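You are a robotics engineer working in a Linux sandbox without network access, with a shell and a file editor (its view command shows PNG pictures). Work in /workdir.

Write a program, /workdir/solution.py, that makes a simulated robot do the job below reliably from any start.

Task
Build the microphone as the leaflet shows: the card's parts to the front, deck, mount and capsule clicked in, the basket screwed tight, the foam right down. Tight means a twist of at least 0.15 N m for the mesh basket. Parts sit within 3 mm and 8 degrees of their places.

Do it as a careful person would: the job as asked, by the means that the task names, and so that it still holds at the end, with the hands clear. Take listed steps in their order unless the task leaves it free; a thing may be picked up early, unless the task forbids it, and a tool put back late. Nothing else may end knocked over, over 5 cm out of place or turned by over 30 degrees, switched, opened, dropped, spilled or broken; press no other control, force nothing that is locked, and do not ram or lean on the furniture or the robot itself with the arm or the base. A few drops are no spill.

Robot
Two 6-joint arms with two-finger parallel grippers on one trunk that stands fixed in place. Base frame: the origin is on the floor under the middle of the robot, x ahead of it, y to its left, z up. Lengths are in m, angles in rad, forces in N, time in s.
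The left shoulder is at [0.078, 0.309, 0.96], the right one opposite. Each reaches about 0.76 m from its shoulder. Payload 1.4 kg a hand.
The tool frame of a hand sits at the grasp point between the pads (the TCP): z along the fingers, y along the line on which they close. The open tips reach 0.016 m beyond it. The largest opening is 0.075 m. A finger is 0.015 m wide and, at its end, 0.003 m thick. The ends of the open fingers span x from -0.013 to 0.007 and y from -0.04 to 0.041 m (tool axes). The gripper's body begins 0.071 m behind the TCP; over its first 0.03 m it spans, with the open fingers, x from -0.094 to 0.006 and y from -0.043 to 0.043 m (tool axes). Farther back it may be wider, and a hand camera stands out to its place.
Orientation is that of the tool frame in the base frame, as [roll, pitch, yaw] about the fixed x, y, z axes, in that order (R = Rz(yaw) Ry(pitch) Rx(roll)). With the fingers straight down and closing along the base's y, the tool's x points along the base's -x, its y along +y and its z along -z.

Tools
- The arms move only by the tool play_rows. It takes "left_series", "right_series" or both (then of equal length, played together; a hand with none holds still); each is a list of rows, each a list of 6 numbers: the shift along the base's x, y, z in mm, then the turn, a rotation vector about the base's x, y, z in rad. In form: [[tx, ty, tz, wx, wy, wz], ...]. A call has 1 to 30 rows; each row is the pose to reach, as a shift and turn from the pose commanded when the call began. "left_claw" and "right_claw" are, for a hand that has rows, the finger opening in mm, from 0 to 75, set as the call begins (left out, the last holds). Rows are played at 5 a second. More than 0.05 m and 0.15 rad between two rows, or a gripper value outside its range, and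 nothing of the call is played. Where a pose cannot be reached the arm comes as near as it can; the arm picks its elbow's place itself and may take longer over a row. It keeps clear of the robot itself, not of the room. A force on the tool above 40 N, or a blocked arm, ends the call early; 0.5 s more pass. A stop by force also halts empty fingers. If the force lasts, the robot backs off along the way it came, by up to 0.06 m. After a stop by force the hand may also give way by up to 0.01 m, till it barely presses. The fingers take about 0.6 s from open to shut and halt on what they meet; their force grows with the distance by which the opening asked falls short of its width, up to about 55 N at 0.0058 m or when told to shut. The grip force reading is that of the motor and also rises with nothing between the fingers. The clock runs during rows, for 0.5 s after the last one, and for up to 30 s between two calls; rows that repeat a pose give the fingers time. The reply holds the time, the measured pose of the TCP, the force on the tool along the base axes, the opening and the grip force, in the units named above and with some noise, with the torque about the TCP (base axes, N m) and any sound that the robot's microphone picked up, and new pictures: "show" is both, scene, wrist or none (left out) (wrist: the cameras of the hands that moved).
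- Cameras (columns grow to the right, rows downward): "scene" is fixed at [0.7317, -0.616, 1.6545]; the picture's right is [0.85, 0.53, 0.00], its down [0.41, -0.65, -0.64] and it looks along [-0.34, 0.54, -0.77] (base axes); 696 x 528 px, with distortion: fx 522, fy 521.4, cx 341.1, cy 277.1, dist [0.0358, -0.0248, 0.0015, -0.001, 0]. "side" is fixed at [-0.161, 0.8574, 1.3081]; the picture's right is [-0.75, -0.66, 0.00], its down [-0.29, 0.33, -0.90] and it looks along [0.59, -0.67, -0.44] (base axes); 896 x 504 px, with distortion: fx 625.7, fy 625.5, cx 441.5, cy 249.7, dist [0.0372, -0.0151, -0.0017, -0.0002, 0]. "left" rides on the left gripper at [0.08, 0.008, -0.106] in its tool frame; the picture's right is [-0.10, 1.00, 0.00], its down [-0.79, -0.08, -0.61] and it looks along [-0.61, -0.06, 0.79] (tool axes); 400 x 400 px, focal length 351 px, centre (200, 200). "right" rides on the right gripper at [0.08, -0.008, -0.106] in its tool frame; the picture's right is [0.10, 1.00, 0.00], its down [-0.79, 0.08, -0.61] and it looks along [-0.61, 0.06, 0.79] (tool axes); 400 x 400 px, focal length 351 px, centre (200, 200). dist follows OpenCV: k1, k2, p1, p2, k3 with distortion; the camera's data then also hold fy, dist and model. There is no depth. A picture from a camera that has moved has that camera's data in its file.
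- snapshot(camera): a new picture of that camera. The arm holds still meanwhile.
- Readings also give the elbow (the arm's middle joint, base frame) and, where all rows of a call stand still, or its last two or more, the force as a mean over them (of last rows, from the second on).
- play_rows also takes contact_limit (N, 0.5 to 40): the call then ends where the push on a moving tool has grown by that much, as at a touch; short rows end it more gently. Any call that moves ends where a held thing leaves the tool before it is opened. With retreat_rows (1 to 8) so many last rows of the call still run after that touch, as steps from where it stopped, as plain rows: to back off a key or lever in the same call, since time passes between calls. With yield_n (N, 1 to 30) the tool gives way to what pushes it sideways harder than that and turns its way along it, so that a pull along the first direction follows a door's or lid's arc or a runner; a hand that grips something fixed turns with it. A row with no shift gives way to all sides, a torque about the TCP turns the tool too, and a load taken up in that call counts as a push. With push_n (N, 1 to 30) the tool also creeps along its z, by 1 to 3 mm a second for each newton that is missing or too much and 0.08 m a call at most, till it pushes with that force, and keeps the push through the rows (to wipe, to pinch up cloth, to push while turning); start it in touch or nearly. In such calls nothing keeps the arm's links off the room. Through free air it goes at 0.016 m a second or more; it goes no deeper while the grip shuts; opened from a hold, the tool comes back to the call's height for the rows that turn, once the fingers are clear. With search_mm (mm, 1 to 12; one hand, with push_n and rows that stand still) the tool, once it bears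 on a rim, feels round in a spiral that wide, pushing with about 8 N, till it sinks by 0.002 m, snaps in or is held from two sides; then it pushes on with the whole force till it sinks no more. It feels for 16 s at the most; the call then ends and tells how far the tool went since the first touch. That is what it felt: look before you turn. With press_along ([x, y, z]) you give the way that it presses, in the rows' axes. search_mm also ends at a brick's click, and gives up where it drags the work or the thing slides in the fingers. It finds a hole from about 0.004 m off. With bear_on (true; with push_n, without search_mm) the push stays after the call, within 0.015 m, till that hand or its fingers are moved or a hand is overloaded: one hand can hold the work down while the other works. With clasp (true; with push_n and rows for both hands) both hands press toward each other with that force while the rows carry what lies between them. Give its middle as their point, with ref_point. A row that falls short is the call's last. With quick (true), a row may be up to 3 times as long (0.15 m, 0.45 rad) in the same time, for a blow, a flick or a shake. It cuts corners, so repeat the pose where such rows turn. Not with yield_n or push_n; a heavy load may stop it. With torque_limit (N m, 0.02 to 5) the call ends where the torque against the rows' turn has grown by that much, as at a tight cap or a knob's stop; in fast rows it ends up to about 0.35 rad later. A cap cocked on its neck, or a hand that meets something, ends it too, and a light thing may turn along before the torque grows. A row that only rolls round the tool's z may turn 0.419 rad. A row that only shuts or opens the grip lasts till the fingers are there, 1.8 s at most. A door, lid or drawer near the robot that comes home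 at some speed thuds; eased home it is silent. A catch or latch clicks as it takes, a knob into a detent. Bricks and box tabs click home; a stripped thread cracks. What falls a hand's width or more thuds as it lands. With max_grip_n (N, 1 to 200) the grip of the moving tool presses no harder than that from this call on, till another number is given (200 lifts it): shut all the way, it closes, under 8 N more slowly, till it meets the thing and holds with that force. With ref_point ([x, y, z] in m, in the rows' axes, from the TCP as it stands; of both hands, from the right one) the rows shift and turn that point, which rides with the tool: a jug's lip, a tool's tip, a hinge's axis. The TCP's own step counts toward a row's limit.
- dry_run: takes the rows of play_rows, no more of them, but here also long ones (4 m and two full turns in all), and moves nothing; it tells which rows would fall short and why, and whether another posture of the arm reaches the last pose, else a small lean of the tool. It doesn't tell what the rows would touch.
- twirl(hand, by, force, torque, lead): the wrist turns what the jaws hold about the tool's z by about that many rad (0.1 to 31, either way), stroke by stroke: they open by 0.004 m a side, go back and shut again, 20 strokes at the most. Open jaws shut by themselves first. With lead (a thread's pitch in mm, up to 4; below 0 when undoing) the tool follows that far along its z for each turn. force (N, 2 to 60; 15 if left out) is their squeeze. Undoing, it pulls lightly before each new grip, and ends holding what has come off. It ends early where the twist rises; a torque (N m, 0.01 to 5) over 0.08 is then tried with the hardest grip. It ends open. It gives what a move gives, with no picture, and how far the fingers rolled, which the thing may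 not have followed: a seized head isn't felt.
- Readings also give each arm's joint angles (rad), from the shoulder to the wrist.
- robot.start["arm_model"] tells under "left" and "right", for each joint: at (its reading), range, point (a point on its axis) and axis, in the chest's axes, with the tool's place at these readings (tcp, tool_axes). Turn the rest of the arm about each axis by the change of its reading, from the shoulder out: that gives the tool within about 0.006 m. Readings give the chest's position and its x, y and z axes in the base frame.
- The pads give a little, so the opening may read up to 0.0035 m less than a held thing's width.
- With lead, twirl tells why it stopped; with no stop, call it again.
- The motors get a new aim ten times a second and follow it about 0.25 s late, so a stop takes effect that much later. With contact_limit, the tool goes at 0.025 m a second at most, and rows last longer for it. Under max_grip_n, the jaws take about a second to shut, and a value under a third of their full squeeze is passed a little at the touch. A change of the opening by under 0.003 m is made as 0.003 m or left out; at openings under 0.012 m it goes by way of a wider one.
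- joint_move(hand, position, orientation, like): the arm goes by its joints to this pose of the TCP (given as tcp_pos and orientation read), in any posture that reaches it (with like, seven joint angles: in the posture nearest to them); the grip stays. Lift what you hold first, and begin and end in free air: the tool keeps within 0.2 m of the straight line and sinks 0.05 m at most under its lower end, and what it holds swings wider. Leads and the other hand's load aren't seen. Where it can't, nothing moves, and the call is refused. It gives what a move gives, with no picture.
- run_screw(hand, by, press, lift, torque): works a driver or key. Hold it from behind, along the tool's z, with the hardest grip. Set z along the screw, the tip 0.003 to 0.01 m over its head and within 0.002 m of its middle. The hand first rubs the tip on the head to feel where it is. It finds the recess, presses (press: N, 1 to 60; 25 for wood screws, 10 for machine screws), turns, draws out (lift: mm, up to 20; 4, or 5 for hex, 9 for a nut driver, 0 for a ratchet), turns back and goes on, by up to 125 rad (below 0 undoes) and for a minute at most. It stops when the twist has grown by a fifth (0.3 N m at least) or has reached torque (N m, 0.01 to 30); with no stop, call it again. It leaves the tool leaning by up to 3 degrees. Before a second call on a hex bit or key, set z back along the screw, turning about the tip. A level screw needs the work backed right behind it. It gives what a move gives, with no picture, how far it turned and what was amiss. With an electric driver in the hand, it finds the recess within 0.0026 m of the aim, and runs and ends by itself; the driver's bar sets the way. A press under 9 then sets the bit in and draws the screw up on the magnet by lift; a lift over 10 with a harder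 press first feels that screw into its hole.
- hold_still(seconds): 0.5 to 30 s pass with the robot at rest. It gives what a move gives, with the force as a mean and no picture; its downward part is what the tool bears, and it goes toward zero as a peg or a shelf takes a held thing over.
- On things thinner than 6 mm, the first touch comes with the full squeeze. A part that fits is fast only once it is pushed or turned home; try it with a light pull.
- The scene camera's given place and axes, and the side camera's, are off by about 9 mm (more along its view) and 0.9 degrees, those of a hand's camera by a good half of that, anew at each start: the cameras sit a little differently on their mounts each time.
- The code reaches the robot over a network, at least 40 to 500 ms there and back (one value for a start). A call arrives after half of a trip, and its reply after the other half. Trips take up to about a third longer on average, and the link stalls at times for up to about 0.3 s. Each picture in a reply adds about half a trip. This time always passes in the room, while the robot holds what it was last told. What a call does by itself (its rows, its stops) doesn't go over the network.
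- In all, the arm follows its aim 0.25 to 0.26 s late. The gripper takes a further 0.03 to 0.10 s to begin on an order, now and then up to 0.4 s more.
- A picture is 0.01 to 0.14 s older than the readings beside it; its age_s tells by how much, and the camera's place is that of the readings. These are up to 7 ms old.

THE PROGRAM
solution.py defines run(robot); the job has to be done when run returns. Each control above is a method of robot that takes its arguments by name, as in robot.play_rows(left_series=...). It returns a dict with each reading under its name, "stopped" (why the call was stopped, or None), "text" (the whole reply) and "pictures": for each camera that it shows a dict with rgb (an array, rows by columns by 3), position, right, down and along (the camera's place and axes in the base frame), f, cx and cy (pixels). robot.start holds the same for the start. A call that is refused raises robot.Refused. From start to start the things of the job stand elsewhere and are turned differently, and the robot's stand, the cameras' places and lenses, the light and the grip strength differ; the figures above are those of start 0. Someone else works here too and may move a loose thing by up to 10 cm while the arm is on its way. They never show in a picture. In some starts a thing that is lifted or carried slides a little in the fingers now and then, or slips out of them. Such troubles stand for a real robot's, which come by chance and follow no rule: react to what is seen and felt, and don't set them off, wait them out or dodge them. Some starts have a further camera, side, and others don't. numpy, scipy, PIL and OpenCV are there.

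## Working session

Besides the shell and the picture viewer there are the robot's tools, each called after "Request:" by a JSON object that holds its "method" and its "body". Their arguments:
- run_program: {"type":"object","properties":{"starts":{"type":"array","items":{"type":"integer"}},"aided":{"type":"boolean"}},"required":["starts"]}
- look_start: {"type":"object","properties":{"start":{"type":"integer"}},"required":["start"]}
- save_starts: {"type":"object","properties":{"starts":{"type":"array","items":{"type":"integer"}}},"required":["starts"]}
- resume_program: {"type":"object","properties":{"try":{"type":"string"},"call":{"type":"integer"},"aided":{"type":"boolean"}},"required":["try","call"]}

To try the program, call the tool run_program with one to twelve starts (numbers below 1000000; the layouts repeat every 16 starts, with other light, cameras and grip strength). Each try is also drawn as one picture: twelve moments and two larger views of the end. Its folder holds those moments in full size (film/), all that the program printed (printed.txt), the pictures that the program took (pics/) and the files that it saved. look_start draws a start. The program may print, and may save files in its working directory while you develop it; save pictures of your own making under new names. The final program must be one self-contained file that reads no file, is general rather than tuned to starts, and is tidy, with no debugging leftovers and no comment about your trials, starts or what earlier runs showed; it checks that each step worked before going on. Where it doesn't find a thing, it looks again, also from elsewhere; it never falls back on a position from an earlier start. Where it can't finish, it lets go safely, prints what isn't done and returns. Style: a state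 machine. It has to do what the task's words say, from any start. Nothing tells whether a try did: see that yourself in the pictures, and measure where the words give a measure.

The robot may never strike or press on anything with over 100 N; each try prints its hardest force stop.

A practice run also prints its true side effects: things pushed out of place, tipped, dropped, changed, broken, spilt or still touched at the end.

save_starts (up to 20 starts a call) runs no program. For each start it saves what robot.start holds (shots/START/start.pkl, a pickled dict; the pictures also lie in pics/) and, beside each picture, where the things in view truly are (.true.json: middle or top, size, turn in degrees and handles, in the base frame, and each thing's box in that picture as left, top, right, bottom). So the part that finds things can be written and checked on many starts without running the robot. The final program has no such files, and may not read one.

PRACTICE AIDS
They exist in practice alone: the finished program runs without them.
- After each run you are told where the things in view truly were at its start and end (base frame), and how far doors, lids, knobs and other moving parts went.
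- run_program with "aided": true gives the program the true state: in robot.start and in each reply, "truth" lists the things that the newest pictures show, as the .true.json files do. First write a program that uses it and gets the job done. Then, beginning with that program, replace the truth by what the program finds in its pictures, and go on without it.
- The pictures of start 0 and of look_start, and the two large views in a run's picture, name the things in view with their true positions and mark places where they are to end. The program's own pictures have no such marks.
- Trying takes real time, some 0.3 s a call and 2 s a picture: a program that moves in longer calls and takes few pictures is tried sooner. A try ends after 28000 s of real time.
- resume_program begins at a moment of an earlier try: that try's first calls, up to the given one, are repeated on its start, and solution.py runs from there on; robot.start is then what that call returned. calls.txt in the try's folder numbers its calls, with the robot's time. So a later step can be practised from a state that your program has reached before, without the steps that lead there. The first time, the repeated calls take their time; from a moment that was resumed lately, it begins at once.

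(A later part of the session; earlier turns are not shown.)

View /workdir/v/a.png

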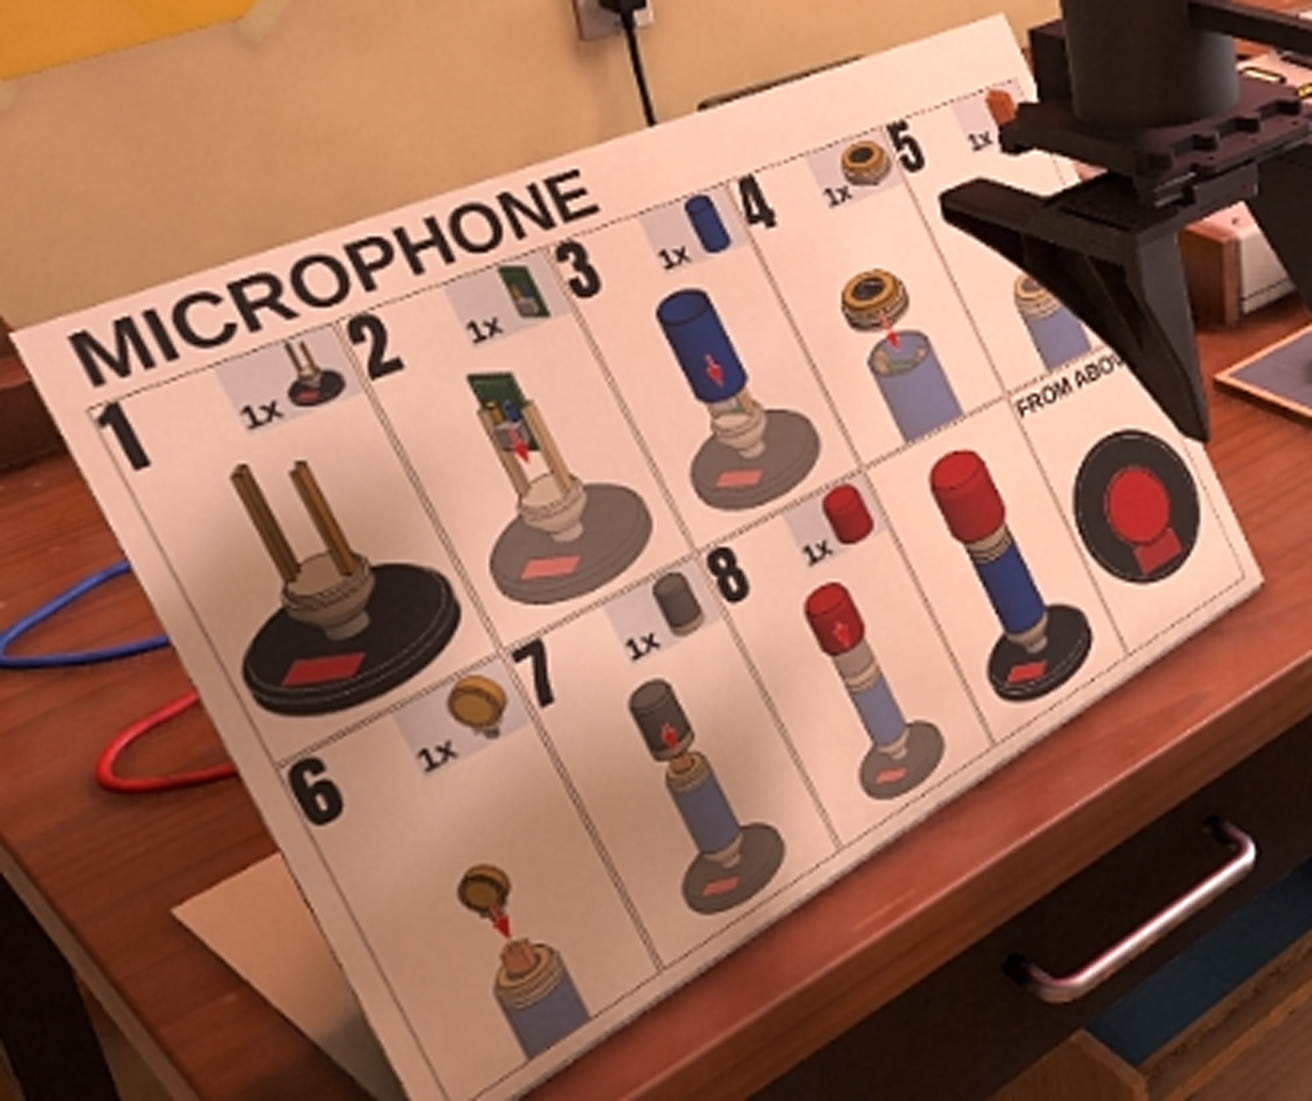

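View /workdir/v/b.png

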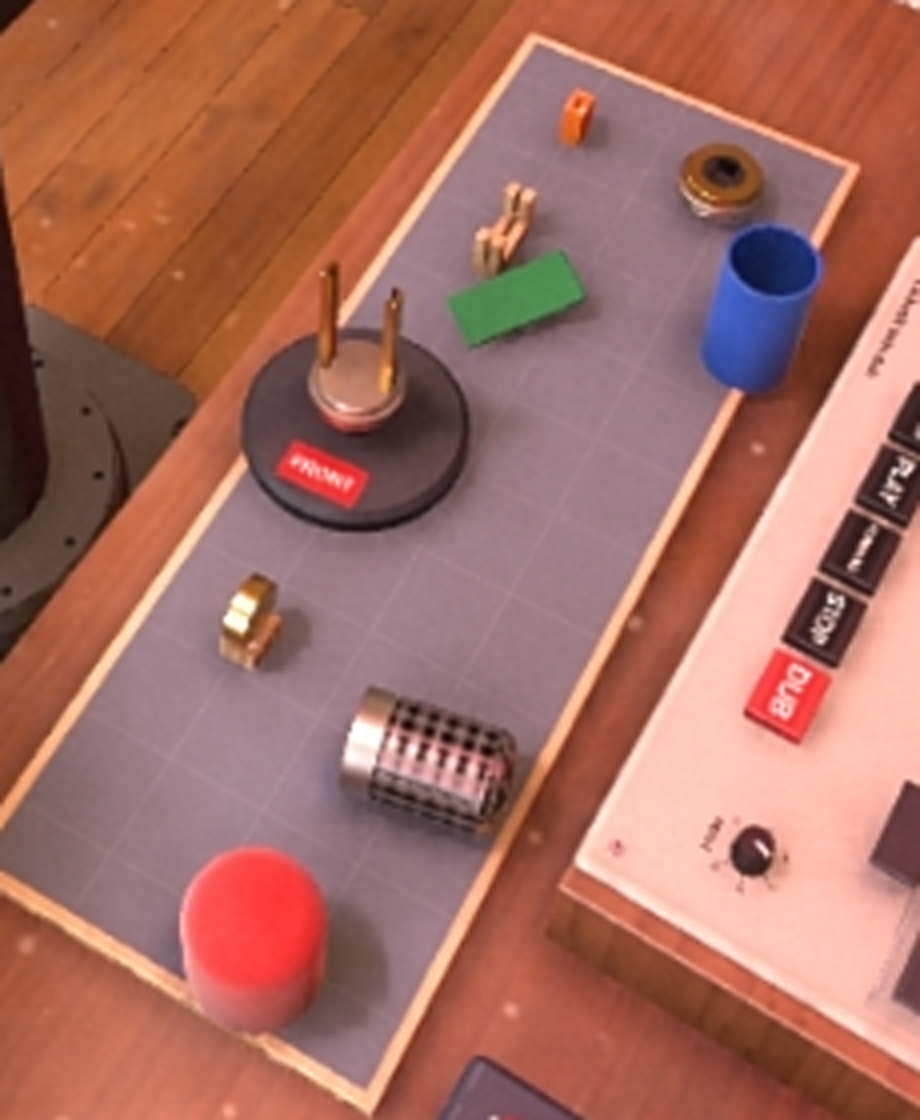

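```bash
cd /workdir; cat > /tmp/a.py <<'E'
import json,pickle,numpy as np,cv2
for s in range(16):
    print('---',s)
    th={}
    for c in ['scene','side','left','right']:
        try:
            for t in json.load(open(f'shots/{s}/pics/000_{c}.true.json'))['things']: th[t['name']]=t
        except Exception as e: print('no',c)
    for n,t in th.items():
        if 'size' not in t: print({k:v for k,v in t.items() if k!='box'}); continue
        print(f"{n[-14:]:14s}",t['centre'],t['size'] if s in(0,2,5,9) else '',t['yaw'],t['tilt'],{k:v for k,v in t.items() if k not in('name','centre','size','yaw','tilt','foot_top_z','box')} or '')
d=pickle.load(open('shots/0/start.pkl','rb'))
for k,v in d.items():
    if k not in('pictures','text'): print(k,v)
print({k:{a:(b if a!='rgb' else b.shape) for a,b in v.items()} for k,v in d['pictures'].items()})
E
python3 /tmp/a.py
```

```text
--- 0
icrophone foot [0.458, -0.132, 0.833] [0.112, 0.112, 0.128] 5.0 0 
circuit card   [0.49, -0.023, 0.774] [0.032, 0.014, 0.066] -39.0 104 
body tube      [0.601, 0.015, 0.809] [0.046, 0.046, 0.08] -53.0 0 
foam hood      [0.554, -0.372, 0.801] [0.058, 0.058, 0.064] -170.0 0 
capsule deck   [0.546, 0.101, 0.78] [0.046, 0.046, 0.022] -88.0 0 
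capsule mount  [0.461, 0.097, 0.783] [0.016, 0.011, 0.029] -88.0 0 
ophone capsule [0.475, -0.252, 0.794] [0.032, 0.01, 0.043] -88.0 0 
mesh basket    [0.577, -0.267, 0.792] [0.046, 0.046, 0.07] 13.0 90 
ophone leaflet [0.516, 0.506, 0.893] [0.42, 0.193, 0.265] -86.0 0 
ead first plug [0.67, 0.416, 0.766] [0.014, 0.014, 0.078] 180.0 90 
--- 1
icrophone foot [0.489, 0.031, 0.833]  -15.0 0 
circuit card   [0.495, 0.178, 0.774]  69.0 104 
body tube      [0.437, 0.233, 0.809]  -11.0 0 
foam hood      [0.483, -0.203, 0.801]  -51.0 0 
capsule deck   [0.591, 0.204, 0.78]  -103.0 0 
capsule mount  [0.486, 0.225, 0.783]  -92.0 0 
ophone capsule [0.474, -0.125, 0.794]  -92.0 0 
mesh basket    [0.573, -0.114, 0.792]  99.0 90 
ophone leaflet [0.539, 0.558, 0.893]  -88.0 0 
{'name': 'disc writer verify button', 'centre': [0.68, -0.453, 0.802], 'handles': [[0.68, -0.453, 0.805]], 'moves': 'slides', 'axis': [0.0, 0.0, -1.0], 'now': -0.0, 'shut_open': [0.0, 0.002]}
--- 2
icrophone foot [0.479, 0.009, 0.833] [0.112, 0.112, 0.128] 154.0 0 
circuit card   [0.399, 0.129, 0.802] [0.032, 0.014, 0.066] -90.0 1 
body tube      [0.54, 0.362, 0.786] [0.046, 0.046, 0.08] -1.0 90 
foam hood      [0.487, -0.21, 0.801] [0.058, 0.058, 0.064] 17.0 0 
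capsule deck   [0.49, 0.218, 0.78] [0.046, 0.046, 0.022] -90.0 0 
capsule mount  [0.405, 0.219, 0.783] [0.016, 0.011, 0.029] -90.0 0 
ophone capsule [0.419, -0.163, 0.774] [0.032, 0.01, 0.043] -123.0 90 
mesh basket    [0.493, -0.137, 0.804] [0.046, 0.046, 0.07] -90.0 0 
ophone leaflet [0.465, 0.574, 0.893] [0.42, 0.193, 0.265] -94.0 0 
{'name': 'disc writer verify button', 'centre': [0.63, -0.403, 0.802], 'handles': [[0.63, -0.403, 0.805]], 'moves': 'slides', 'axis': [0.0, 0.0, -1.0], 'now': -0.0, 'shut_open': [0.0, 0.002]}
{'name': 'disc writer write button', 'centre': [0.63, -0.287, 0.802], 'handles': [[0.63, -0.287, 0.805]], 'moves': 'slides', 'axis': [0.0, 0.0, -1.0], 'now': -0.0, 'shut_open': [0.0, 0.002]}
{'name': 'drum sampler erase button', 'centre': [0.635, -0.575, 0.807], 'handles': [[0.635, -0.575, 0.81]], 'moves': 'slides', 'axis': [0.0, 0.0, -1.0], 'now': -0.0, 'shut_open': [0.0, 0.002]}
{'name': 'drum sampler play button', 'centre': [0.665, -0.575, 0.807], 'handles': [[0.665, -0.575, 0.81]], 'moves': 'slides', 'axis': [0.0, 0.0, -1.0], 'now': -0.0, 'shut_open': [0.0, 0.002]}
--- 3
icrophone foot [0.376, -0.025, 0.833]  149.0 0 
circuit card   [0.348, 0.095, 0.802]  -89.0 1 
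body tube      [0.491, -0.006, 0.809]  98.0 0 
foam hood      [0.383, -0.31, 0.801]  -147.0 0 
capsule deck   [0.437, 0.187, 0.78]  -89.0 0 
capsule mount  [0.337, 0.198, 0.774]  3.0 90 
ophone capsule [0.33, -0.177, 0.774]  137.0 90 
mesh basket    [0.451, -0.168, 0.804]  -89.0 0 
hone kit board [0.402, -0.034, 0.779]  -89.0 0 
{'name': 'cassette deck dub button', 'centre': [0.595, -0.075, 0.826], 'handles': [[0.595, -0.075, 0.83]], 'moves': 'slides', 'axis': [0.0, 0.0, -1.0], 'now': -0.0, 'shut_open': [0.0, 0.002]}
{'name': 'cassette deck input knob', 'centre': [0.61, -0.145, 0.831], 'handles': [[0.61, -0.145, 0.833]], 'moves': 'turns', 'axis': [0.0, 0.0, -1.0], 'pivot': [0.61, -0.145, 0.822], 'now': 162.0, 'shut_open': [0.0, 270.0]}
{'name': 'cassette deck stop button', 'centre': [0.595, -0.035, 0.826], 'handles': [[0.595, -0.035, 0.83]], 'moves': 'slides', 'axis': [0.0, 0.0, -1.0], 'now': -0.0, 'shut_open': [0.0, 0.002]}
{'name': 'disc writer write button', 'centre': [0.58, -0.287, 0.802], 'handles': [[0.58, -0.287, 0.805]], 'moves': 'slides', 'axis': [0.0, 0.0, -1.0], 'now': -0.0, 'shut_open': [0.0, 0.002]}
{'name': 'cassette deck forward button', 'centre': [0.595, 0.005, 0.826], 'handles': [[0.595, 0.005, 0.83]], 'moves': 'slides', 'axis': [0.0, 0.0, -1.0], 'now': -0.0, 'shut_open': [0.0, 0.002]}
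{'name': 'cassette deck rewind button', 'centre': [0.595, 0.085, 0.826], 'handles': [[0.595, 0.085, 0.83]], 'moves': 'slides', 'axis': [0.0, 0.0, -1.0], 'now': -0.0, 'shut_open': [0.0, 0.002]}
{'name': 'cassette deck play button', 'centre': [0.595, 0.045, 0.826], 'handles': [[0.595, 0.045, 0.83]], 'moves': 'slides', 'axis': [0.0, 0.0, -1.0], 'now': -0.0, 'shut_open': [0.0, 0.002]}
--- 4
icrophone foot [0.388, -0.217, 0.833]  170.0 0 
circuit card   [0.352, -0.055, 0.802]  -90.0 1 
body tube      [0.391, 0.142, 0.8]  70.0 0 
foam hood      [0.326, -0.394, 0.801]  -76.0 0 
capsule deck   [0.444, 0.035, 0.78]  -90.0 0 
capsule mount  [0.359, 0.035, 0.783]  -90.0 0 
ophone capsule [0.362, -0.349, 0.774]  -178.0 90 
mesh basket    [0.446, -0.321, 0.804]  -90.0 0 
hone kit board [0.402, -0.185, 0.779]  -90.0 0 
{'name': 'cassette deck dub button', 'centre': [0.595, -0.225, 0.826], 'handles': [[0.595, -0.225, 0.83]], 'moves': 'slides', 'axis': [0.0, 0.0, -1.0], 'now': -0.0, 'shut_open': [0.0, 0.002]}
{'name': 'cassette deck input knob', 'centre': [0.61, -0.295, 0.831], 'handles': [[0.61, -0.295, 0.833]], 'moves': 'turns', 'axis': [0.0, 0.0, -1.0], 'pivot': [0.61, -0.295, 0.822], 'now': 162.0, 'shut_open': [0.0, 270.0]}
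{'name': 'cassette deck stop button', 'centre': [0.595, -0.185, 0.826], 'handles': [[0.595, -0.185, 0.83]], 'moves': 'slides', 'axis': [0.0, 0.0, -1.0], 'now': -0.0, 'shut_open': [0.0, 0.002]}
{'name': 'cassette deck forward button', 'centre': [0.595, -0.145, 0.826], 'handles': [[0.595, -0.145, 0.83]], 'moves': 'slides', 'axis': [0.0, 0.0, -1.0], 'now': -0.0, 'shut_open': [0.0, 0.002]}
{'name': 'disc writer write button', 'centre': [0.58, -0.437, 0.802], 'handles': [[0.58, -0.437, 0.805]], 'moves': 'slides', 'axis': [0.0, 0.0, -1.0], 'now': -0.0, 'shut_open': [0.0, 0.002]}
{'name': 'cassette deck play button', 'centre': [0.595, -0.105, 0.826], 'handles': [[0.595, -0.105, 0.83]], 'moves': 'slides', 'axis': [0.0, 0.0, -1.0], 'now': -0.0, 'shut_open': [0.0, 0.002]}
{'name': 'cassette deck power switch', 'centre': [0.609, 0.01, 0.835], 'handles': [[0.607, 0.01, 0.838]], 'moves': 'turns', 'axis': [0.0, 1.0, 0.0], 'pivot': [0.615, 0.01, 0.822], 'now': 0.0, 'shut_open': [0.0, 50.0]}
--- 5
icrophone foot [0.504, 0.035, 0.833] [0.112, 0.112, 0.128] -56.0 0 
circuit card   [0.466, 0.207, 0.774] [0.032, 0.014, 0.066] 179.0 104 
body tube      [0.538, 0.408, 0.785] [0.046, 0.046, 0.08] -17.0 88 
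foam hood      [0.541, -0.267, 0.792] [0.058, 0.058, 0.064] 170.0 0 
capsule deck   [0.525, 0.276, 0.78] [0.046, 0.046, 0.022] -90.0 0 
capsule mount  [0.44, 0.277, 0.783] [0.016, 0.011, 0.029] -90.0 0 
ophone capsule [0.467, -0.102, 0.774] [0.032, 0.01, 0.043] 22.0 90 
mesh basket    [0.515, -0.068, 0.792] [0.046, 0.046, 0.07] 68.0 90 
hone kit board [0.484, 0.057, 0.779] [0.56, 0.2, 0.039] -90.0 0 
{'name': 'cassette deck power switch', 'centre': [0.659, 0.21, 0.835], 'handles': [[0.657, 0.21, 0.838]], 'moves': 'turns', 'axis': [0.0, 1.0, 0.0], 'pivot': [0.665, 0.21, 0.822], 'now': 0.0, 'shut_open': [0.0, 50.0]}
{'name': 'cassette deck rewind button', 'centre': [0.645, 0.135, 0.826], 'handles': [[0.645, 0.135, 0.83]], 'moves': 'slides', 'axis': [0.0, 0.0, -1.0], 'now': -0.0, 'shut_open': [0.0, 0.002]}
{'name': 'cassette deck play button', 'centre': [0.645, 0.095, 0.826], 'handles': [[0.645, 0.095, 0.83]], 'moves': 'slides', 'axis': [0.0, 0.0, -1.0], 'now': -0.0, 'shut_open': [0.0, 0.002]}
{'name': 'disc writer verify button', 'centre': [0.63, -0.353, 0.802], 'handles': [[0.63, -0.353, 0.805]], 'moves': 'slides', 'axis': [0.0, 0.0, -1.0], 'now': -0.0, 'shut_open': [0.0, 0.002]}
{'name': 'cassette deck forward button', 'centre': [0.645, 0.055, 0.826], 'handles': [[0.645, 0.055, 0.83]], 'moves': 'slides', 'axis': [0.0, 0.0, -1.0], 'now': -0.0, 'shut_open': [0.0, 0.002]}
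{'name': 'drum sampler erase button', 'centre': [0.635, -0.525, 0.807], 'handles': [[0.635, -0.525, 0.81]], 'moves': 'slides', 'axis': [0.0, 0.0, -1.0], 'now': -0.0, 'shut_open': [0.0, 0.002]}
{'name': 'cable tester test button', 'centre': [0.642, 0.395, 0.807], 'handles': [[0.642, 0.395, 0.81]], 'moves': 'slides', 'axis': [0.0, 0.0, -1.0], 'now': -0.0, 'shut_open': [0.0, 0.002]}
--- 6
icrophone foot [0.423, 0.021, 0.833]  -115.0 0 
circuit card   [0.401, 0.167, 0.802]  -89.0 1 
body tube      [0.505, 0.145, 0.809]  -155.0 0 
foam hood      [0.433, -0.189, 0.801]  -144.0 0 
capsule deck   [0.491, 0.258, 0.78]  -89.0 0 
capsule mount  [0.406, 0.258, 0.783]  -89.0 0 
ophone capsule [0.419, -0.125, 0.774]  134.0 90 
mesh basket    [0.5, -0.096, 0.804]  -89.0 0 
hone kit board [0.454, 0.038, 0.779]  -89.0 0 
{'name': 'cassette deck power switch', 'centre': [0.659, 0.21, 0.835], 'handles': [[0.657, 0.21, 0.838]], 'moves': 'turns', 'axis': [0.0, 1.0, 0.0], 'pivot': [0.665, 0.21, 0.822], 'now': 0.0, 'shut_open': [0.0, 50.0]}
{'name': 'cassette deck rewind button', 'centre': [0.645, 0.135, 0.826], 'handles': [[0.645, 0.135, 0.83]], 'moves': 'slides', 'axis': [0.0, 0.0, -1.0], 'now': -0.0, 'shut_open': [0.0, 0.002]}
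{'name': 'cassette deck play button', 'centre': [0.645, 0.095, 0.826], 'handles': [[0.645, 0.095, 0.83]], 'moves': 'slides', 'axis': [0.0, 0.0, -1.0], 'now': -0.0, 'shut_open': [0.0, 0.002]}
{'name': 'cassette deck forward button', 'centre': [0.645, 0.055, 0.826], 'handles': [[0.645, 0.055, 0.83]], 'moves': 'slides', 'axis': [0.0, 0.0, -1.0], 'now': -0.0, 'shut_open': [0.0, 0.002]}
{'name': 'cable tester test button', 'centre': [0.642, 0.395, 0.807], 'handles': [[0.642, 0.395, 0.81]], 'moves': 'slides', 'axis': [0.0, 0.0, -1.0], 'now': -0.0, 'shut_open': [0.0, 0.002]}
{'name': 'disc writer verify button', 'centre': [0.63, -0.353, 0.802], 'handles': [[0.63, -0.353, 0.805]], 'moves': 'slides', 'axis': [0.0, 0.0, -1.0], 'now': -0.0, 'shut_open': [0.0, 0.002]}
{'name': 'drum sampler erase button', 'centre': [0.635, -0.525, 0.807], 'handles': [[0.635, -0.525, 0.81]], 'moves': 'slides', 'axis': [0.0, 0.0, -1.0], 'now': -0.0, 'shut_open': [0.0, 0.002]}
--- 7
icrophone foot [0.542, -0.051, 0.833]  -177.0 0 
circuit card   [0.458, 0.024, 0.774]  -53.0 104 
body tube      [0.419, -0.11, 0.809]  -13.0 0 
foam hood      [0.493, -0.271, 0.801]  -159.0 0 
capsule deck   [0.543, 0.186, 0.78]  -88.0 0 
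capsule mount  [0.468, 0.168, 0.774]  162.0 90 
ophone capsule [0.473, -0.167, 0.794]  -88.0 0 
mesh basket    [0.561, -0.149, 0.792]  162.0 90 
ophone leaflet [0.536, 0.479, 0.893]  -87.0 0 
--- 8
icrophone foot [0.408, -0.144, 0.833]  -72.0 0 
circuit card   [0.402, 0.017, 0.774]  -76.0 104 
body tube      [0.573, -0.081, 0.807]  -89.0 13 
foam hood      [0.536, -0.515, 0.792]  112.0 0 
capsule deck   [0.5, 0.065, 0.78]  -90.0 0 
capsule mount  [0.415, 0.065, 0.783]  -90.0 0 
ophone capsule [0.398, -0.31, 0.774]  -120.0 90 
mesh basket    [0.505, -0.29, 0.804]  -90.0 0 
ophone leaflet [0.486, 0.381, 0.893]  -89.0 0 
hone kit board [0.46, -0.155, 0.779]  -90.0 0 
{'name': 'cassette deck dub button', 'centre': [0.645, -0.225, 0.826], 'handles': [[0.645, -0.225, 0.83]], 'moves': 'slides', 'axis': [0.0, 0.0, -1.0], 'now': -0.0, 'shut_open': [0.0, 0.002]}
{'name': 'cassette deck stop button', 'centre': [0.645, -0.185, 0.826], 'handles': [[0.645, -0.185, 0.83]], 'moves': 'slides', 'axis': [0.0, 0.0, -1.0], 'now': -0.0, 'shut_open': [0.0, 0.002]}
{'name': 'cassette deck forward button', 'centre': [0.645, -0.145, 0.826], 'handles': [[0.645, -0.145, 0.83]], 'moves': 'slides', 'axis': [0.0, 0.0, -1.0], 'now': -0.0, 'shut_open': [0.0, 0.002]}
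{'name': 'cassette deck input knob', 'centre': [0.66, -0.295, 0.831], 'handles': [[0.66, -0.295, 0.833]], 'moves': 'turns', 'axis': [0.0, 0.0, -1.0], 'pivot': [0.66, -0.295, 0.822], 'now': 162.0, 'shut_open': [0.0, 270.0]}
{'name': 'cassette deck play button', 'centre': [0.645, -0.105, 0.826], 'handles': [[0.645, -0.105, 0.83]], 'moves': 'slides', 'axis': [0.0, 0.0, -1.0], 'now': -0.0, 'shut_open': [0.0, 0.002]}
ead first plug [0.62, 0.366, 0.766]  180.0 90 
--- 9
icrophone foot [0.404, -0.083, 0.833] [0.112, 0.112, 0.128] -17.0 0 
circuit card   [0.432, 0.068, 0.774] [0.032, 0.014, 0.066] -82.0 104 
body tube      [0.448, 0.252, 0.8] [0.046, 0.046, 0.08] -135.0 0 
foam hood      [0.422, -0.4, 0.798] [0.058, 0.058, 0.064] 47.0 15 
capsule deck   [0.511, 0.117, 0.78] [0.046, 0.046, 0.022] -89.0 0 
capsule mount  [0.413, 0.108, 0.774] [0.016, 0.011, 0.029] -35.0 90 
ophone capsule [0.433, -0.234, 0.794] [0.032, 0.01, 0.043] -89.0 0 
mesh basket    [0.51, -0.238, 0.792] [0.046, 0.046, 0.07] 178.0 90 
hone kit board [0.475, -0.103, 0.779] [0.56, 0.2, 0.039] -89.0 0 
{'name': 'cassette deck power switch', 'centre': [0.659, 0.11, 0.835], 'handles': [[0.657, 0.11, 0.838]], 'moves': 'turns', 'axis': [0.0, 1.0, 0.0], 'pivot': [0.665, 0.11, 0.822], 'now': 0.0, 'shut_open': [0.0, 50.0]}
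{'name': 'cassette deck rewind button', 'centre': [0.645, 0.035, 0.826], 'handles': [[0.645, 0.035, 0.83]], 'moves': 'slides', 'axis': [0.0, 0.0, -1.0], 'now': -0.0, 'shut_open': [0.0, 0.002]}
{'name': 'cassette deck play button', 'centre': [0.645, -0.005, 0.826], 'handles': [[0.645, -0.005, 0.83]], 'moves': 'slides', 'axis': [0.0, 0.0, -1.0], 'now': -0.0, 'shut_open': [0.0, 0.002]}
{'name': 'cable tester test button', 'centre': [0.642, 0.295, 0.807], 'handles': [[0.642, 0.295, 0.81]], 'moves': 'slides', 'axis': [0.0, 0.0, -1.0], 'now': -0.0, 'shut_open': [0.0, 0.002]}
{'name': 'cassette deck forward button', 'centre': [0.645, -0.045, 0.826], 'handles': [[0.645, -0.045, 0.83]], 'moves': 'slides', 'axis': [0.0, 0.0, -1.0], 'now': -0.0, 'shut_open': [0.0, 0.002]}
{'name': 'disc writer verify button', 'centre': [0.63, -0.453, 0.802], 'handles': [[0.63, -0.453, 0.805]], 'moves': 'slides', 'axis': [0.0, 0.0, -1.0], 'now': -0.0, 'shut_open': [0.0, 0.002]}
{'name': 'cassette deck stop button', 'centre': [0.645, -0.085, 0.826], 'handles': [[0.645, -0.085, 0.83]], 'moves': 'slides', 'axis': [0.0, 0.0, -1.0], 'now': -0.0, 'shut_open': [0.0, 0.002]}
--- 10
icrophone foot [0.447, -0.091, 0.833]  -170.0 0 
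circuit card   [0.453, 0.025, 0.774]  -80.0 104 
body tube      [0.442, 0.279, 0.8]  -91.0 0 
foam hood      [0.557, -0.342, 0.801]  -109.0 0 
capsule deck   [0.554, 0.157, 0.78]  -91.0 0 
capsule mount  [0.45, 0.157, 0.774]  -160.0 90 
ophone capsule [0.464, -0.192, 0.794]  -91.0 0 
mesh basket    [0.554, -0.198, 0.804]  -91.0 0 
ophone leaflet [0.537, 0.546, 0.893]  -87.0 0 
--- 11
icrophone foot [0.502, 0.03, 0.833]  75.0 0 
circuit card   [0.399, 0.077, 0.774]  40.0 104 
body tube      [0.556, 0.185, 0.809]  -117.0 0 
foam hood      [0.485, -0.305, 0.792]  -172.0 0 
capsule deck   [0.482, 0.263, 0.78]  173.0 0 
capsule mount  [0.415, 0.265, 0.783]  -90.0 0 
ophone capsule [0.415, -0.085, 0.794]  -90.0 0 
mesh basket    [0.505, -0.09, 0.804]  -90.0 0 
hone kit board [0.46, 0.045, 0.779]  -90.0 0 
{'name': 'cassette deck rewind button', 'centre': [0.645, 0.135, 0.826], 'handles': [[0.645, 0.135, 0.83]], 'moves': 'slides', 'axis': [0.0, 0.0, -1.0], 'now': -0.0, 'shut_open': [0.0, 0.002]}
{'name': 'cassette deck play button', 'centre': [0.645, 0.095, 0.826], 'handles': [[0.645, 0.095, 0.83]], 'moves': 'slides', 'axis': [0.0, 0.0, -1.0], 'now': -0.0, 'shut_open': [0.0, 0.002]}
{'name': 'cassette deck power switch', 'centre': [0.659, 0.21, 0.835], 'handles': [[0.657, 0.21, 0.838]], 'moves': 'turns', 'axis': [0.0, 1.0, 0.0], 'pivot': [0.665, 0.21, 0.822], 'now': 0.0, 'shut_open': [0.0, 50.0]}
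{'name': 'cassette deck forward button', 'centre': [0.645, 0.055, 0.826], 'handles': [[0.645, 0.055, 0.83]], 'moves': 'slides', 'axis': [0.0, 0.0, -1.0], 'now': -0.0, 'shut_open': [0.0, 0.002]}
{'name': 'disc writer verify button', 'centre': [0.63, -0.353, 0.802], 'handles': [[0.63, -0.353, 0.805]], 'moves': 'slides', 'axis': [0.0, 0.0, -1.0], 'now': -0.0, 'shut_open': [0.0, 0.002]}
{'name': 'drum sampler erase button', 'centre': [0.635, -0.525, 0.807], 'handles': [[0.635, -0.525, 0.81]], 'moves': 'slides', 'axis': [0.0, 0.0, -1.0], 'now': -0.0, 'shut_open': [0.0, 0.002]}
{'name': 'cassette deck stop button', 'centre': [0.645, 0.015, 0.826], 'handles': [[0.645, 0.015, 0.83]], 'moves': 'slides', 'axis': [0.0, 0.0, -1.0], 'now': -0.0, 'shut_open': [0.0, 0.002]}
--- 12
icrophone foot [0.558, -0.101, 0.833]  120.0 0 
circuit card   [0.436, -0.007, 0.774]  -5.0 104 
body tube      [0.597, 0.022, 0.809]  -42.0 0 
foam hood      [0.497, -0.385, 0.801]  48.0 0 
capsule deck   [0.525, 0.116, 0.78]  18.0 0 
capsule mount  [0.447, 0.105, 0.774]  136.0 90 
ophone capsule [0.464, -0.246, 0.794]  -90.0 0 
mesh basket    [0.534, -0.268, 0.792]  9.0 90 
ophone leaflet [0.535, 0.437, 0.893]  -93.0 0 
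hone kit board [0.509, -0.116, 0.779]  -90.0 0 
{'name': 'cassette deck forward button', 'centre': [0.695, -0.145, 0.826], 'handles': [[0.695, -0.145, 0.83]], 'moves': 'slides', 'axis': [0.0, 0.0, -1.0], 'now': -0.0, 'shut_open': [0.0, 0.002]}
--- 13
icrophone foot [0.443, 0.024, 0.833]  -2.0 0 
circuit card   [0.393, 0.122, 0.774]  -153.0 104 
body tube      [0.405, 0.391, 0.785]  -176.0 87 
foam hood      [0.31, -0.168, 0.799]  141.0 18 
capsule deck   [0.477, 0.26, 0.78]  -83.0 0 
capsule mount  [0.372, 0.265, 0.783]  -90.0 0 
ophone capsule [0.375, -0.085, 0.794]  -90.0 0 
mesh basket    [0.488, -0.068, 0.792]  79.0 90 
{'name': 'cassette deck power switch', 'centre': [0.609, 0.21, 0.835], 'handles': [[0.607, 0.21, 0.838]], 'moves': 'turns', 'axis': [0.0, 1.0, 0.0], 'pivot': [0.615, 0.21, 0.822], 'now': 0.0, 'shut_open': [0.0, 50.0]}
{'name': 'disc writer verify button', 'centre': [0.58, -0.353, 0.802], 'handles': [[0.58, -0.353, 0.805]], 'moves': 'slides', 'axis': [0.0, 0.0, -1.0], 'now': -0.0, 'shut_open': [0.0, 0.002]}
hone kit board [0.419, 0.046, 0.779]  -90.0 0 
{'name': 'cable tester test button', 'centre': [0.592, 0.395, 0.807], 'handles': [[0.592, 0.395, 0.81]], 'moves': 'slides', 'axis': [0.0, 0.0, -1.0], 'now': -0.0, 'shut_open': [0.0, 0.002]}
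{'name': 'cassette deck rewind button', 'centre': [0.595, 0.135, 0.826], 'handles': [[0.595, 0.135, 0.83]], 'moves': 'slides', 'axis': [0.0, 0.0, -1.0], 'now': -0.0, 'shut_open': [0.0, 0.002]}
{'name': 'drum sampler erase button', 'centre': [0.585, -0.525, 0.807], 'handles': [[0.585, -0.525, 0.81]], 'moves': 'slides', 'axis': [0.0, 0.0, -1.0], 'now': -0.0, 'shut_open': [0.0, 0.002]}
ophone leaflet [0.41, 0.62, 0.893]  -92.0 0 
{'name': 'cassette deck play button', 'centre': [0.595, 0.095, 0.826], 'handles': [[0.595, 0.095, 0.83]], 'moves': 'slides', 'axis': [0.0, 0.0, -1.0], 'now': -0.0, 'shut_open': [0.0, 0.002]}
--- 14
icrophone foot [0.376, -0.085, 0.833]  110.0 0 
circuit card   [0.351, 0.038, 0.787]  129.0 52 
body tube      [0.454, 0.033, 0.809]  -91.0 0 
foam hood      [0.339, -0.35, 0.801]  80.0 0 
capsule deck   [0.451, 0.118, 0.78]  -91.0 0 
capsule mount  [0.366, 0.12, 0.783]  -91.0 0 
ophone capsule [0.359, -0.23, 0.794]  -91.0 0 
mesh basket    [0.45, -0.212, 0.792]  111.0 90 
hone kit board [0.407, -0.101, 0.779]  -91.0 0 
{'name': 'cassette deck dub button', 'centre': [0.595, -0.125, 0.826], 'handles': [[0.595, -0.125, 0.83]], 'moves': 'slides', 'axis': [0.0, 0.0, -1.0], 'now': -0.0, 'shut_open': [0.0, 0.002]}
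{'name': 'cassette deck stop button', 'centre': [0.595, -0.085, 0.826], 'handles': [[0.595, -0.085, 0.83]], 'moves': 'slides', 'axis': [0.0, 0.0, -1.0], 'now': -0.0, 'shut_open': [0.0, 0.002]}
{'name': 'cassette deck input knob', 'centre': [0.61, -0.195, 0.831], 'handles': [[0.61, -0.195, 0.833]], 'moves': 'turns', 'axis': [0.0, 0.0, -1.0], 'pivot': [0.61, -0.195, 0.822], 'now': 162.0, 'shut_open': [0.0, 270.0]}
{'name': 'cassette deck forward button', 'centre': [0.595, -0.045, 0.826], 'handles': [[0.595, -0.045, 0.83]], 'moves': 'slides', 'axis': [0.0, 0.0, -1.0], 'now': -0.0, 'shut_open': [0.0, 0.002]}
{'name': 'cassette deck rewind button', 'centre': [0.595, 0.035, 0.826], 'handles': [[0.595, 0.035, 0.83]], 'moves': 'slides', 'axis': [0.0, 0.0, -1.0], 'now': -0.0, 'shut_open': [0.0, 0.002]}
{'name': 'cassette deck play button', 'centre': [0.595, -0.005, 0.826], 'handles': [[0.595, -0.005, 0.83]], 'moves': 'slides', 'axis': [0.0, 0.0, -1.0], 'now': -0.0, 'shut_open': [0.0, 0.002]}
{'name': 'cassette deck power switch', 'centre': [0.609, 0.11, 0.835], 'handles': [[0.607, 0.11, 0.838]], 'moves': 'turns', 'axis': [0.0, 1.0, 0.0], 'pivot': [0.615, 0.11, 0.822], 'now': 0.0, 'shut_open': [0.0, 50.0]}
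--- 15
icrophone foot [0.51, 0.096, 0.833]  -158.0 0 
circuit card   [0.411, 0.161, 0.802]  -91.0 1 
body tube      [0.497, 0.361, 0.8]  -69.0 0 
foam hood      [0.501, -0.222, 0.801]  -153.0 0 
capsule deck   [0.503, 0.25, 0.78]  -91.0 0 
capsule mount  [0.412, 0.259, 0.774]  131.0 90 
ophone capsule [0.426, -0.073, 0.774]  76.0 90 
mesh basket    [0.511, -0.078, 0.792]  8.0 90 
hone kit board [0.46, 0.03, 0.779]  -91.0 0 
{'name': 'disc writer verify button', 'centre': [0.63, -0.353, 0.802], 'handles': [[0.63, -0.353, 0.805]], 'moves': 'slides', 'axis': [0.0, 0.0, -1.0], 'now': -0.0, 'shut_open': [0.0, 0.002]}
{'name': 'cassette deck power switch', 'centre': [0.659, 0.21, 0.835], 'handles': [[0.657, 0.21, 0.838]], 'moves': 'turns', 'axis': [0.0, 1.0, 0.0], 'pivot': [0.665, 0.21, 0.822], 'now': 0.0, 'shut_open': [0.0, 50.0]}
{'name': 'cassette deck rewind button', 'centre': [0.645, 0.135, 0.826], 'handles': [[0.645, 0.135, 0.83]], 'moves': 'slides', 'axis': [0.0, 0.0, -1.0], 'now': -0.0, 'shut_open': [0.0, 0.002]}
{'name': 'cassette deck play button', 'centre': [0.645, 0.095, 0.826], 'handles': [[0.645, 0.095, 0.83]], 'moves': 'slides', 'axis': [0.0, 0.0, -1.0], 'now': -0.0, 'shut_open': [0.0, 0.002]}
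{'name': 'cable tester test button', 'centre': [0.642, 0.395, 0.807], 'handles': [[0.642, 0.395, 0.81]], 'moves': 'slides', 'axis': [0.0, 0.0, -1.0], 'now': -0.0, 'shut_open': [0.0, 0.002]}
{'name': 'disc writer write button', 'centre': [0.63, -0.237, 0.802], 'handles': [[0.63, -0.237, 0.805]], 'moves': 'slides', 'axis': [0.0, 0.0, -1.0], 'now': -0.0, 'shut_open': [0.0, 0.002]}
{'name': 'cassette deck forward button', 'centre': [0.645, 0.055, 0.826], 'handles': [[0.645, 0.055, 0.83]], 'moves': 'slides', 'axis': [0.0, 0.0, -1.0], 'now': -0.0, 'shut_open': [0.0, 0.002]}
stopped None
clock 0.0
left_tcp_pos [0.2837, 0.4283, 0.9926]
left_orientation [3.14, -0.021, -3.128]
left_contact_force [-0.4, 1.0, 0.3]
left_wrist_torque [0.01, 0.0, -0.01]
left_grip_width 0.0749
left_gripper_force 0.0
left_joint angles [-0.443, 0.112, 0.0, 1.662, 1.386, 1.581, -0.431]
left_elbow [0.1049, 0.3208, 1.2221]
right_tcp_pos [0.2346, -0.493, 0.9927]
right_orientation [-3.135, -0.014, 3.128]
right_contact_force [0.8, 0.7, -0.9]
right_wrist_torque [-0.03, -0.01, 0.02]
right_grip_width 0.0749
right_gripper_force 0.0
right_joint angles [-0.716, 0.08, 0.0, 1.693, 1.374, 1.585, -0.702]
right_elbow [0.0911, -0.3271, 1.223]
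chest position [-0.0001, 0.0001, 0.9601]
chest axes [[1.0, -0.0002, 0.0], [0.0002, 1.0, 0.0], [0.0, 0.0, 1.0]]
arm_model {'left': {'at': [-0.44384, 0.11153, 0.0, 1.66155, 1.38649, 1.58092, -0.43022], 'range': [[-2.58309, 3.01942], [-1.53589, 2.05949], [0.0, 0.0], [0.03491, 3.05433], [-1.53589, 1.53589], [0.03491, 3.10669], [-2.05949, 2.05949]], 'point': [[0.06, 0.3, -0.0409], [0.0781, 0.3086, 0.0], [0.0781, 0.3086, 0.0], [0.1046, 0.3212, 0.2624], [0.3322, 0.4294, 0.2719], [0.3667, 0.4458, 0.1972], [0.3303, 0.4289, 0.1626]], 'axis': [[0.0, 0.0, -1.0], [-0.4294, 0.9031, 0.0], [0.0, 0.0, 0.0], [-0.4294, 0.9031, 0.0], [-0.4294, 0.9031, 0.0], [0.903, 0.4294, -0.018], [0.0206, -0.0013, 0.9998]], 'slides': [False, False, False, False, False, False, False], 'tcp': [0.2836, 0.4285, 0.0326], 'tool_axes': [[-0.9997, -0.0135, 0.0206], [-0.0135, 0.9999, 0.0016], [-0.0206, 0.0013, -0.9998]]}, 'right': {'at': [-0.71628, 0.08029, 0.0, 1.69332, 1.37323, 1.58546, -0.70162], 'range': [[-2.58309, 3.01942], [-1.53589, 2.05949], [0.0, 0.0], [0.03491, 3.05433], [-1.53589, 1.53589], [0.03491, 3.10669], [-2.05949, 2.05949]], 'point': [[0.06, -0.3, -0.0409], [0.0751, -0.3131, 0.0], [0.0751, -0.3131, 0.0], [0.0911, -0.327, 0.2631], [0.2812, -0.4925, 0.2726], [0.3107, -0.5182, 0.1983], [0.2804, -0.4926, 0.1633]], 'axis': [[0.0, 0.0, 1.0], [0.6566, 0.7542, 0.0], [0.0, 0.0, 0.0], [0.6566, 0.7542, 0.0], [0.6566, 0.7542, 0.0], [-0.7542, 0.6566, 0.0053], [-0.0136, -0.0076, -0.9999]], 'slides': [False, False, False, False, False, False, False], 'tcp': [0.2346, -0.4929, 0.0329], 'tool_axes': [[-0.9998, 0.0146, 0.0135], [0.0145, 0.9999, -0.0078], [-0.0136, -0.0076, -0.9999]]}}
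{'scene': {'position': array([ 0.7317, -0.616 ,  1.6545]), 'right': array([0.8472, 0.5312, 0.    ]), 'down': array([ 0.4092, -0.6527, -0.6376]), 'along': array([-0.3387,  0.5402, -0.7704]), 'f': 522.0, 'cx': 341.1, 'cy': 277.1, 'fy': 521.4, 'dist': array([ 0.0358, -0.0248,  0.0015, -0.001 ,  0.    ]), 'model': 'radial', 'age_s': 0.081, 'rgb': (528, 696, 3)}, 'right': {'position': array([ 0.1566, -0.4993,  1.1004]), 'right': array([-0.0843,  0.9964, -0.0055]), 'down': array([0.796 , 0.0706, 0.6011]), 'along': array([ 0.5994,  0.0463, -0.7992]), 'f': 351.1, 'cx': 200.0, 'cy': 200.0, 'age_s': 0.031, 'rgb': (400, 400, 3)}, 'left': {'position': array([0.2052, 0.435 , 1.101 ]), 'right': array([8.260e-02, 9.965e-01, 4.000e-04]), 'down': array([ 0.8003, -0.0666,  0.5959]), 'along': array([ 0.5939, -0.0489, -0.803 ]), 'f': 351.1, 'cx': 200.0, 'cy': 200.0, 'age_s': 0.017, 'rgb': (400, 400, 3)}, 'side': {'position': array([-0.161 ,  0.8574,  1.3081]), 'right': array([-0.7508, -0.6605,  0.    ]), 'down': array([-0.2904,  0.33  , -0.8982]), 'along': array([ 0.5933, -0.6744, -0.4396]), 'f': 625.7, 'cx': 441.5, 'cy': 249.7, 'fy': 625.5, 'dist': array([ 0.0372, -0.0151, -0.0017, -0.0002,  0.    ]), 'model': 'radial', 'age_s': 0.057, 'rgb': (504, 896, 3)}}
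```

```bash
cd /workdir; python3 -c "
import cv2,numpy as np
ims=[cv2.imread(f'shots/{s}/pics/000_scene.png') for s in range(16)]
for k in range(2):
  rows=[np.hstack([cv2.putText(ims[k*8+r*4+c].copy(),str(k*8+r*4+c),(10,40),0,1.2,(0,255,255),2)[0:528,196:696] for c in range(4)]) for r in range(2)]
  cv2.imwrite(f'v/all{k}.png',np.vstack(rows))
"
```

```text
(no output)
```

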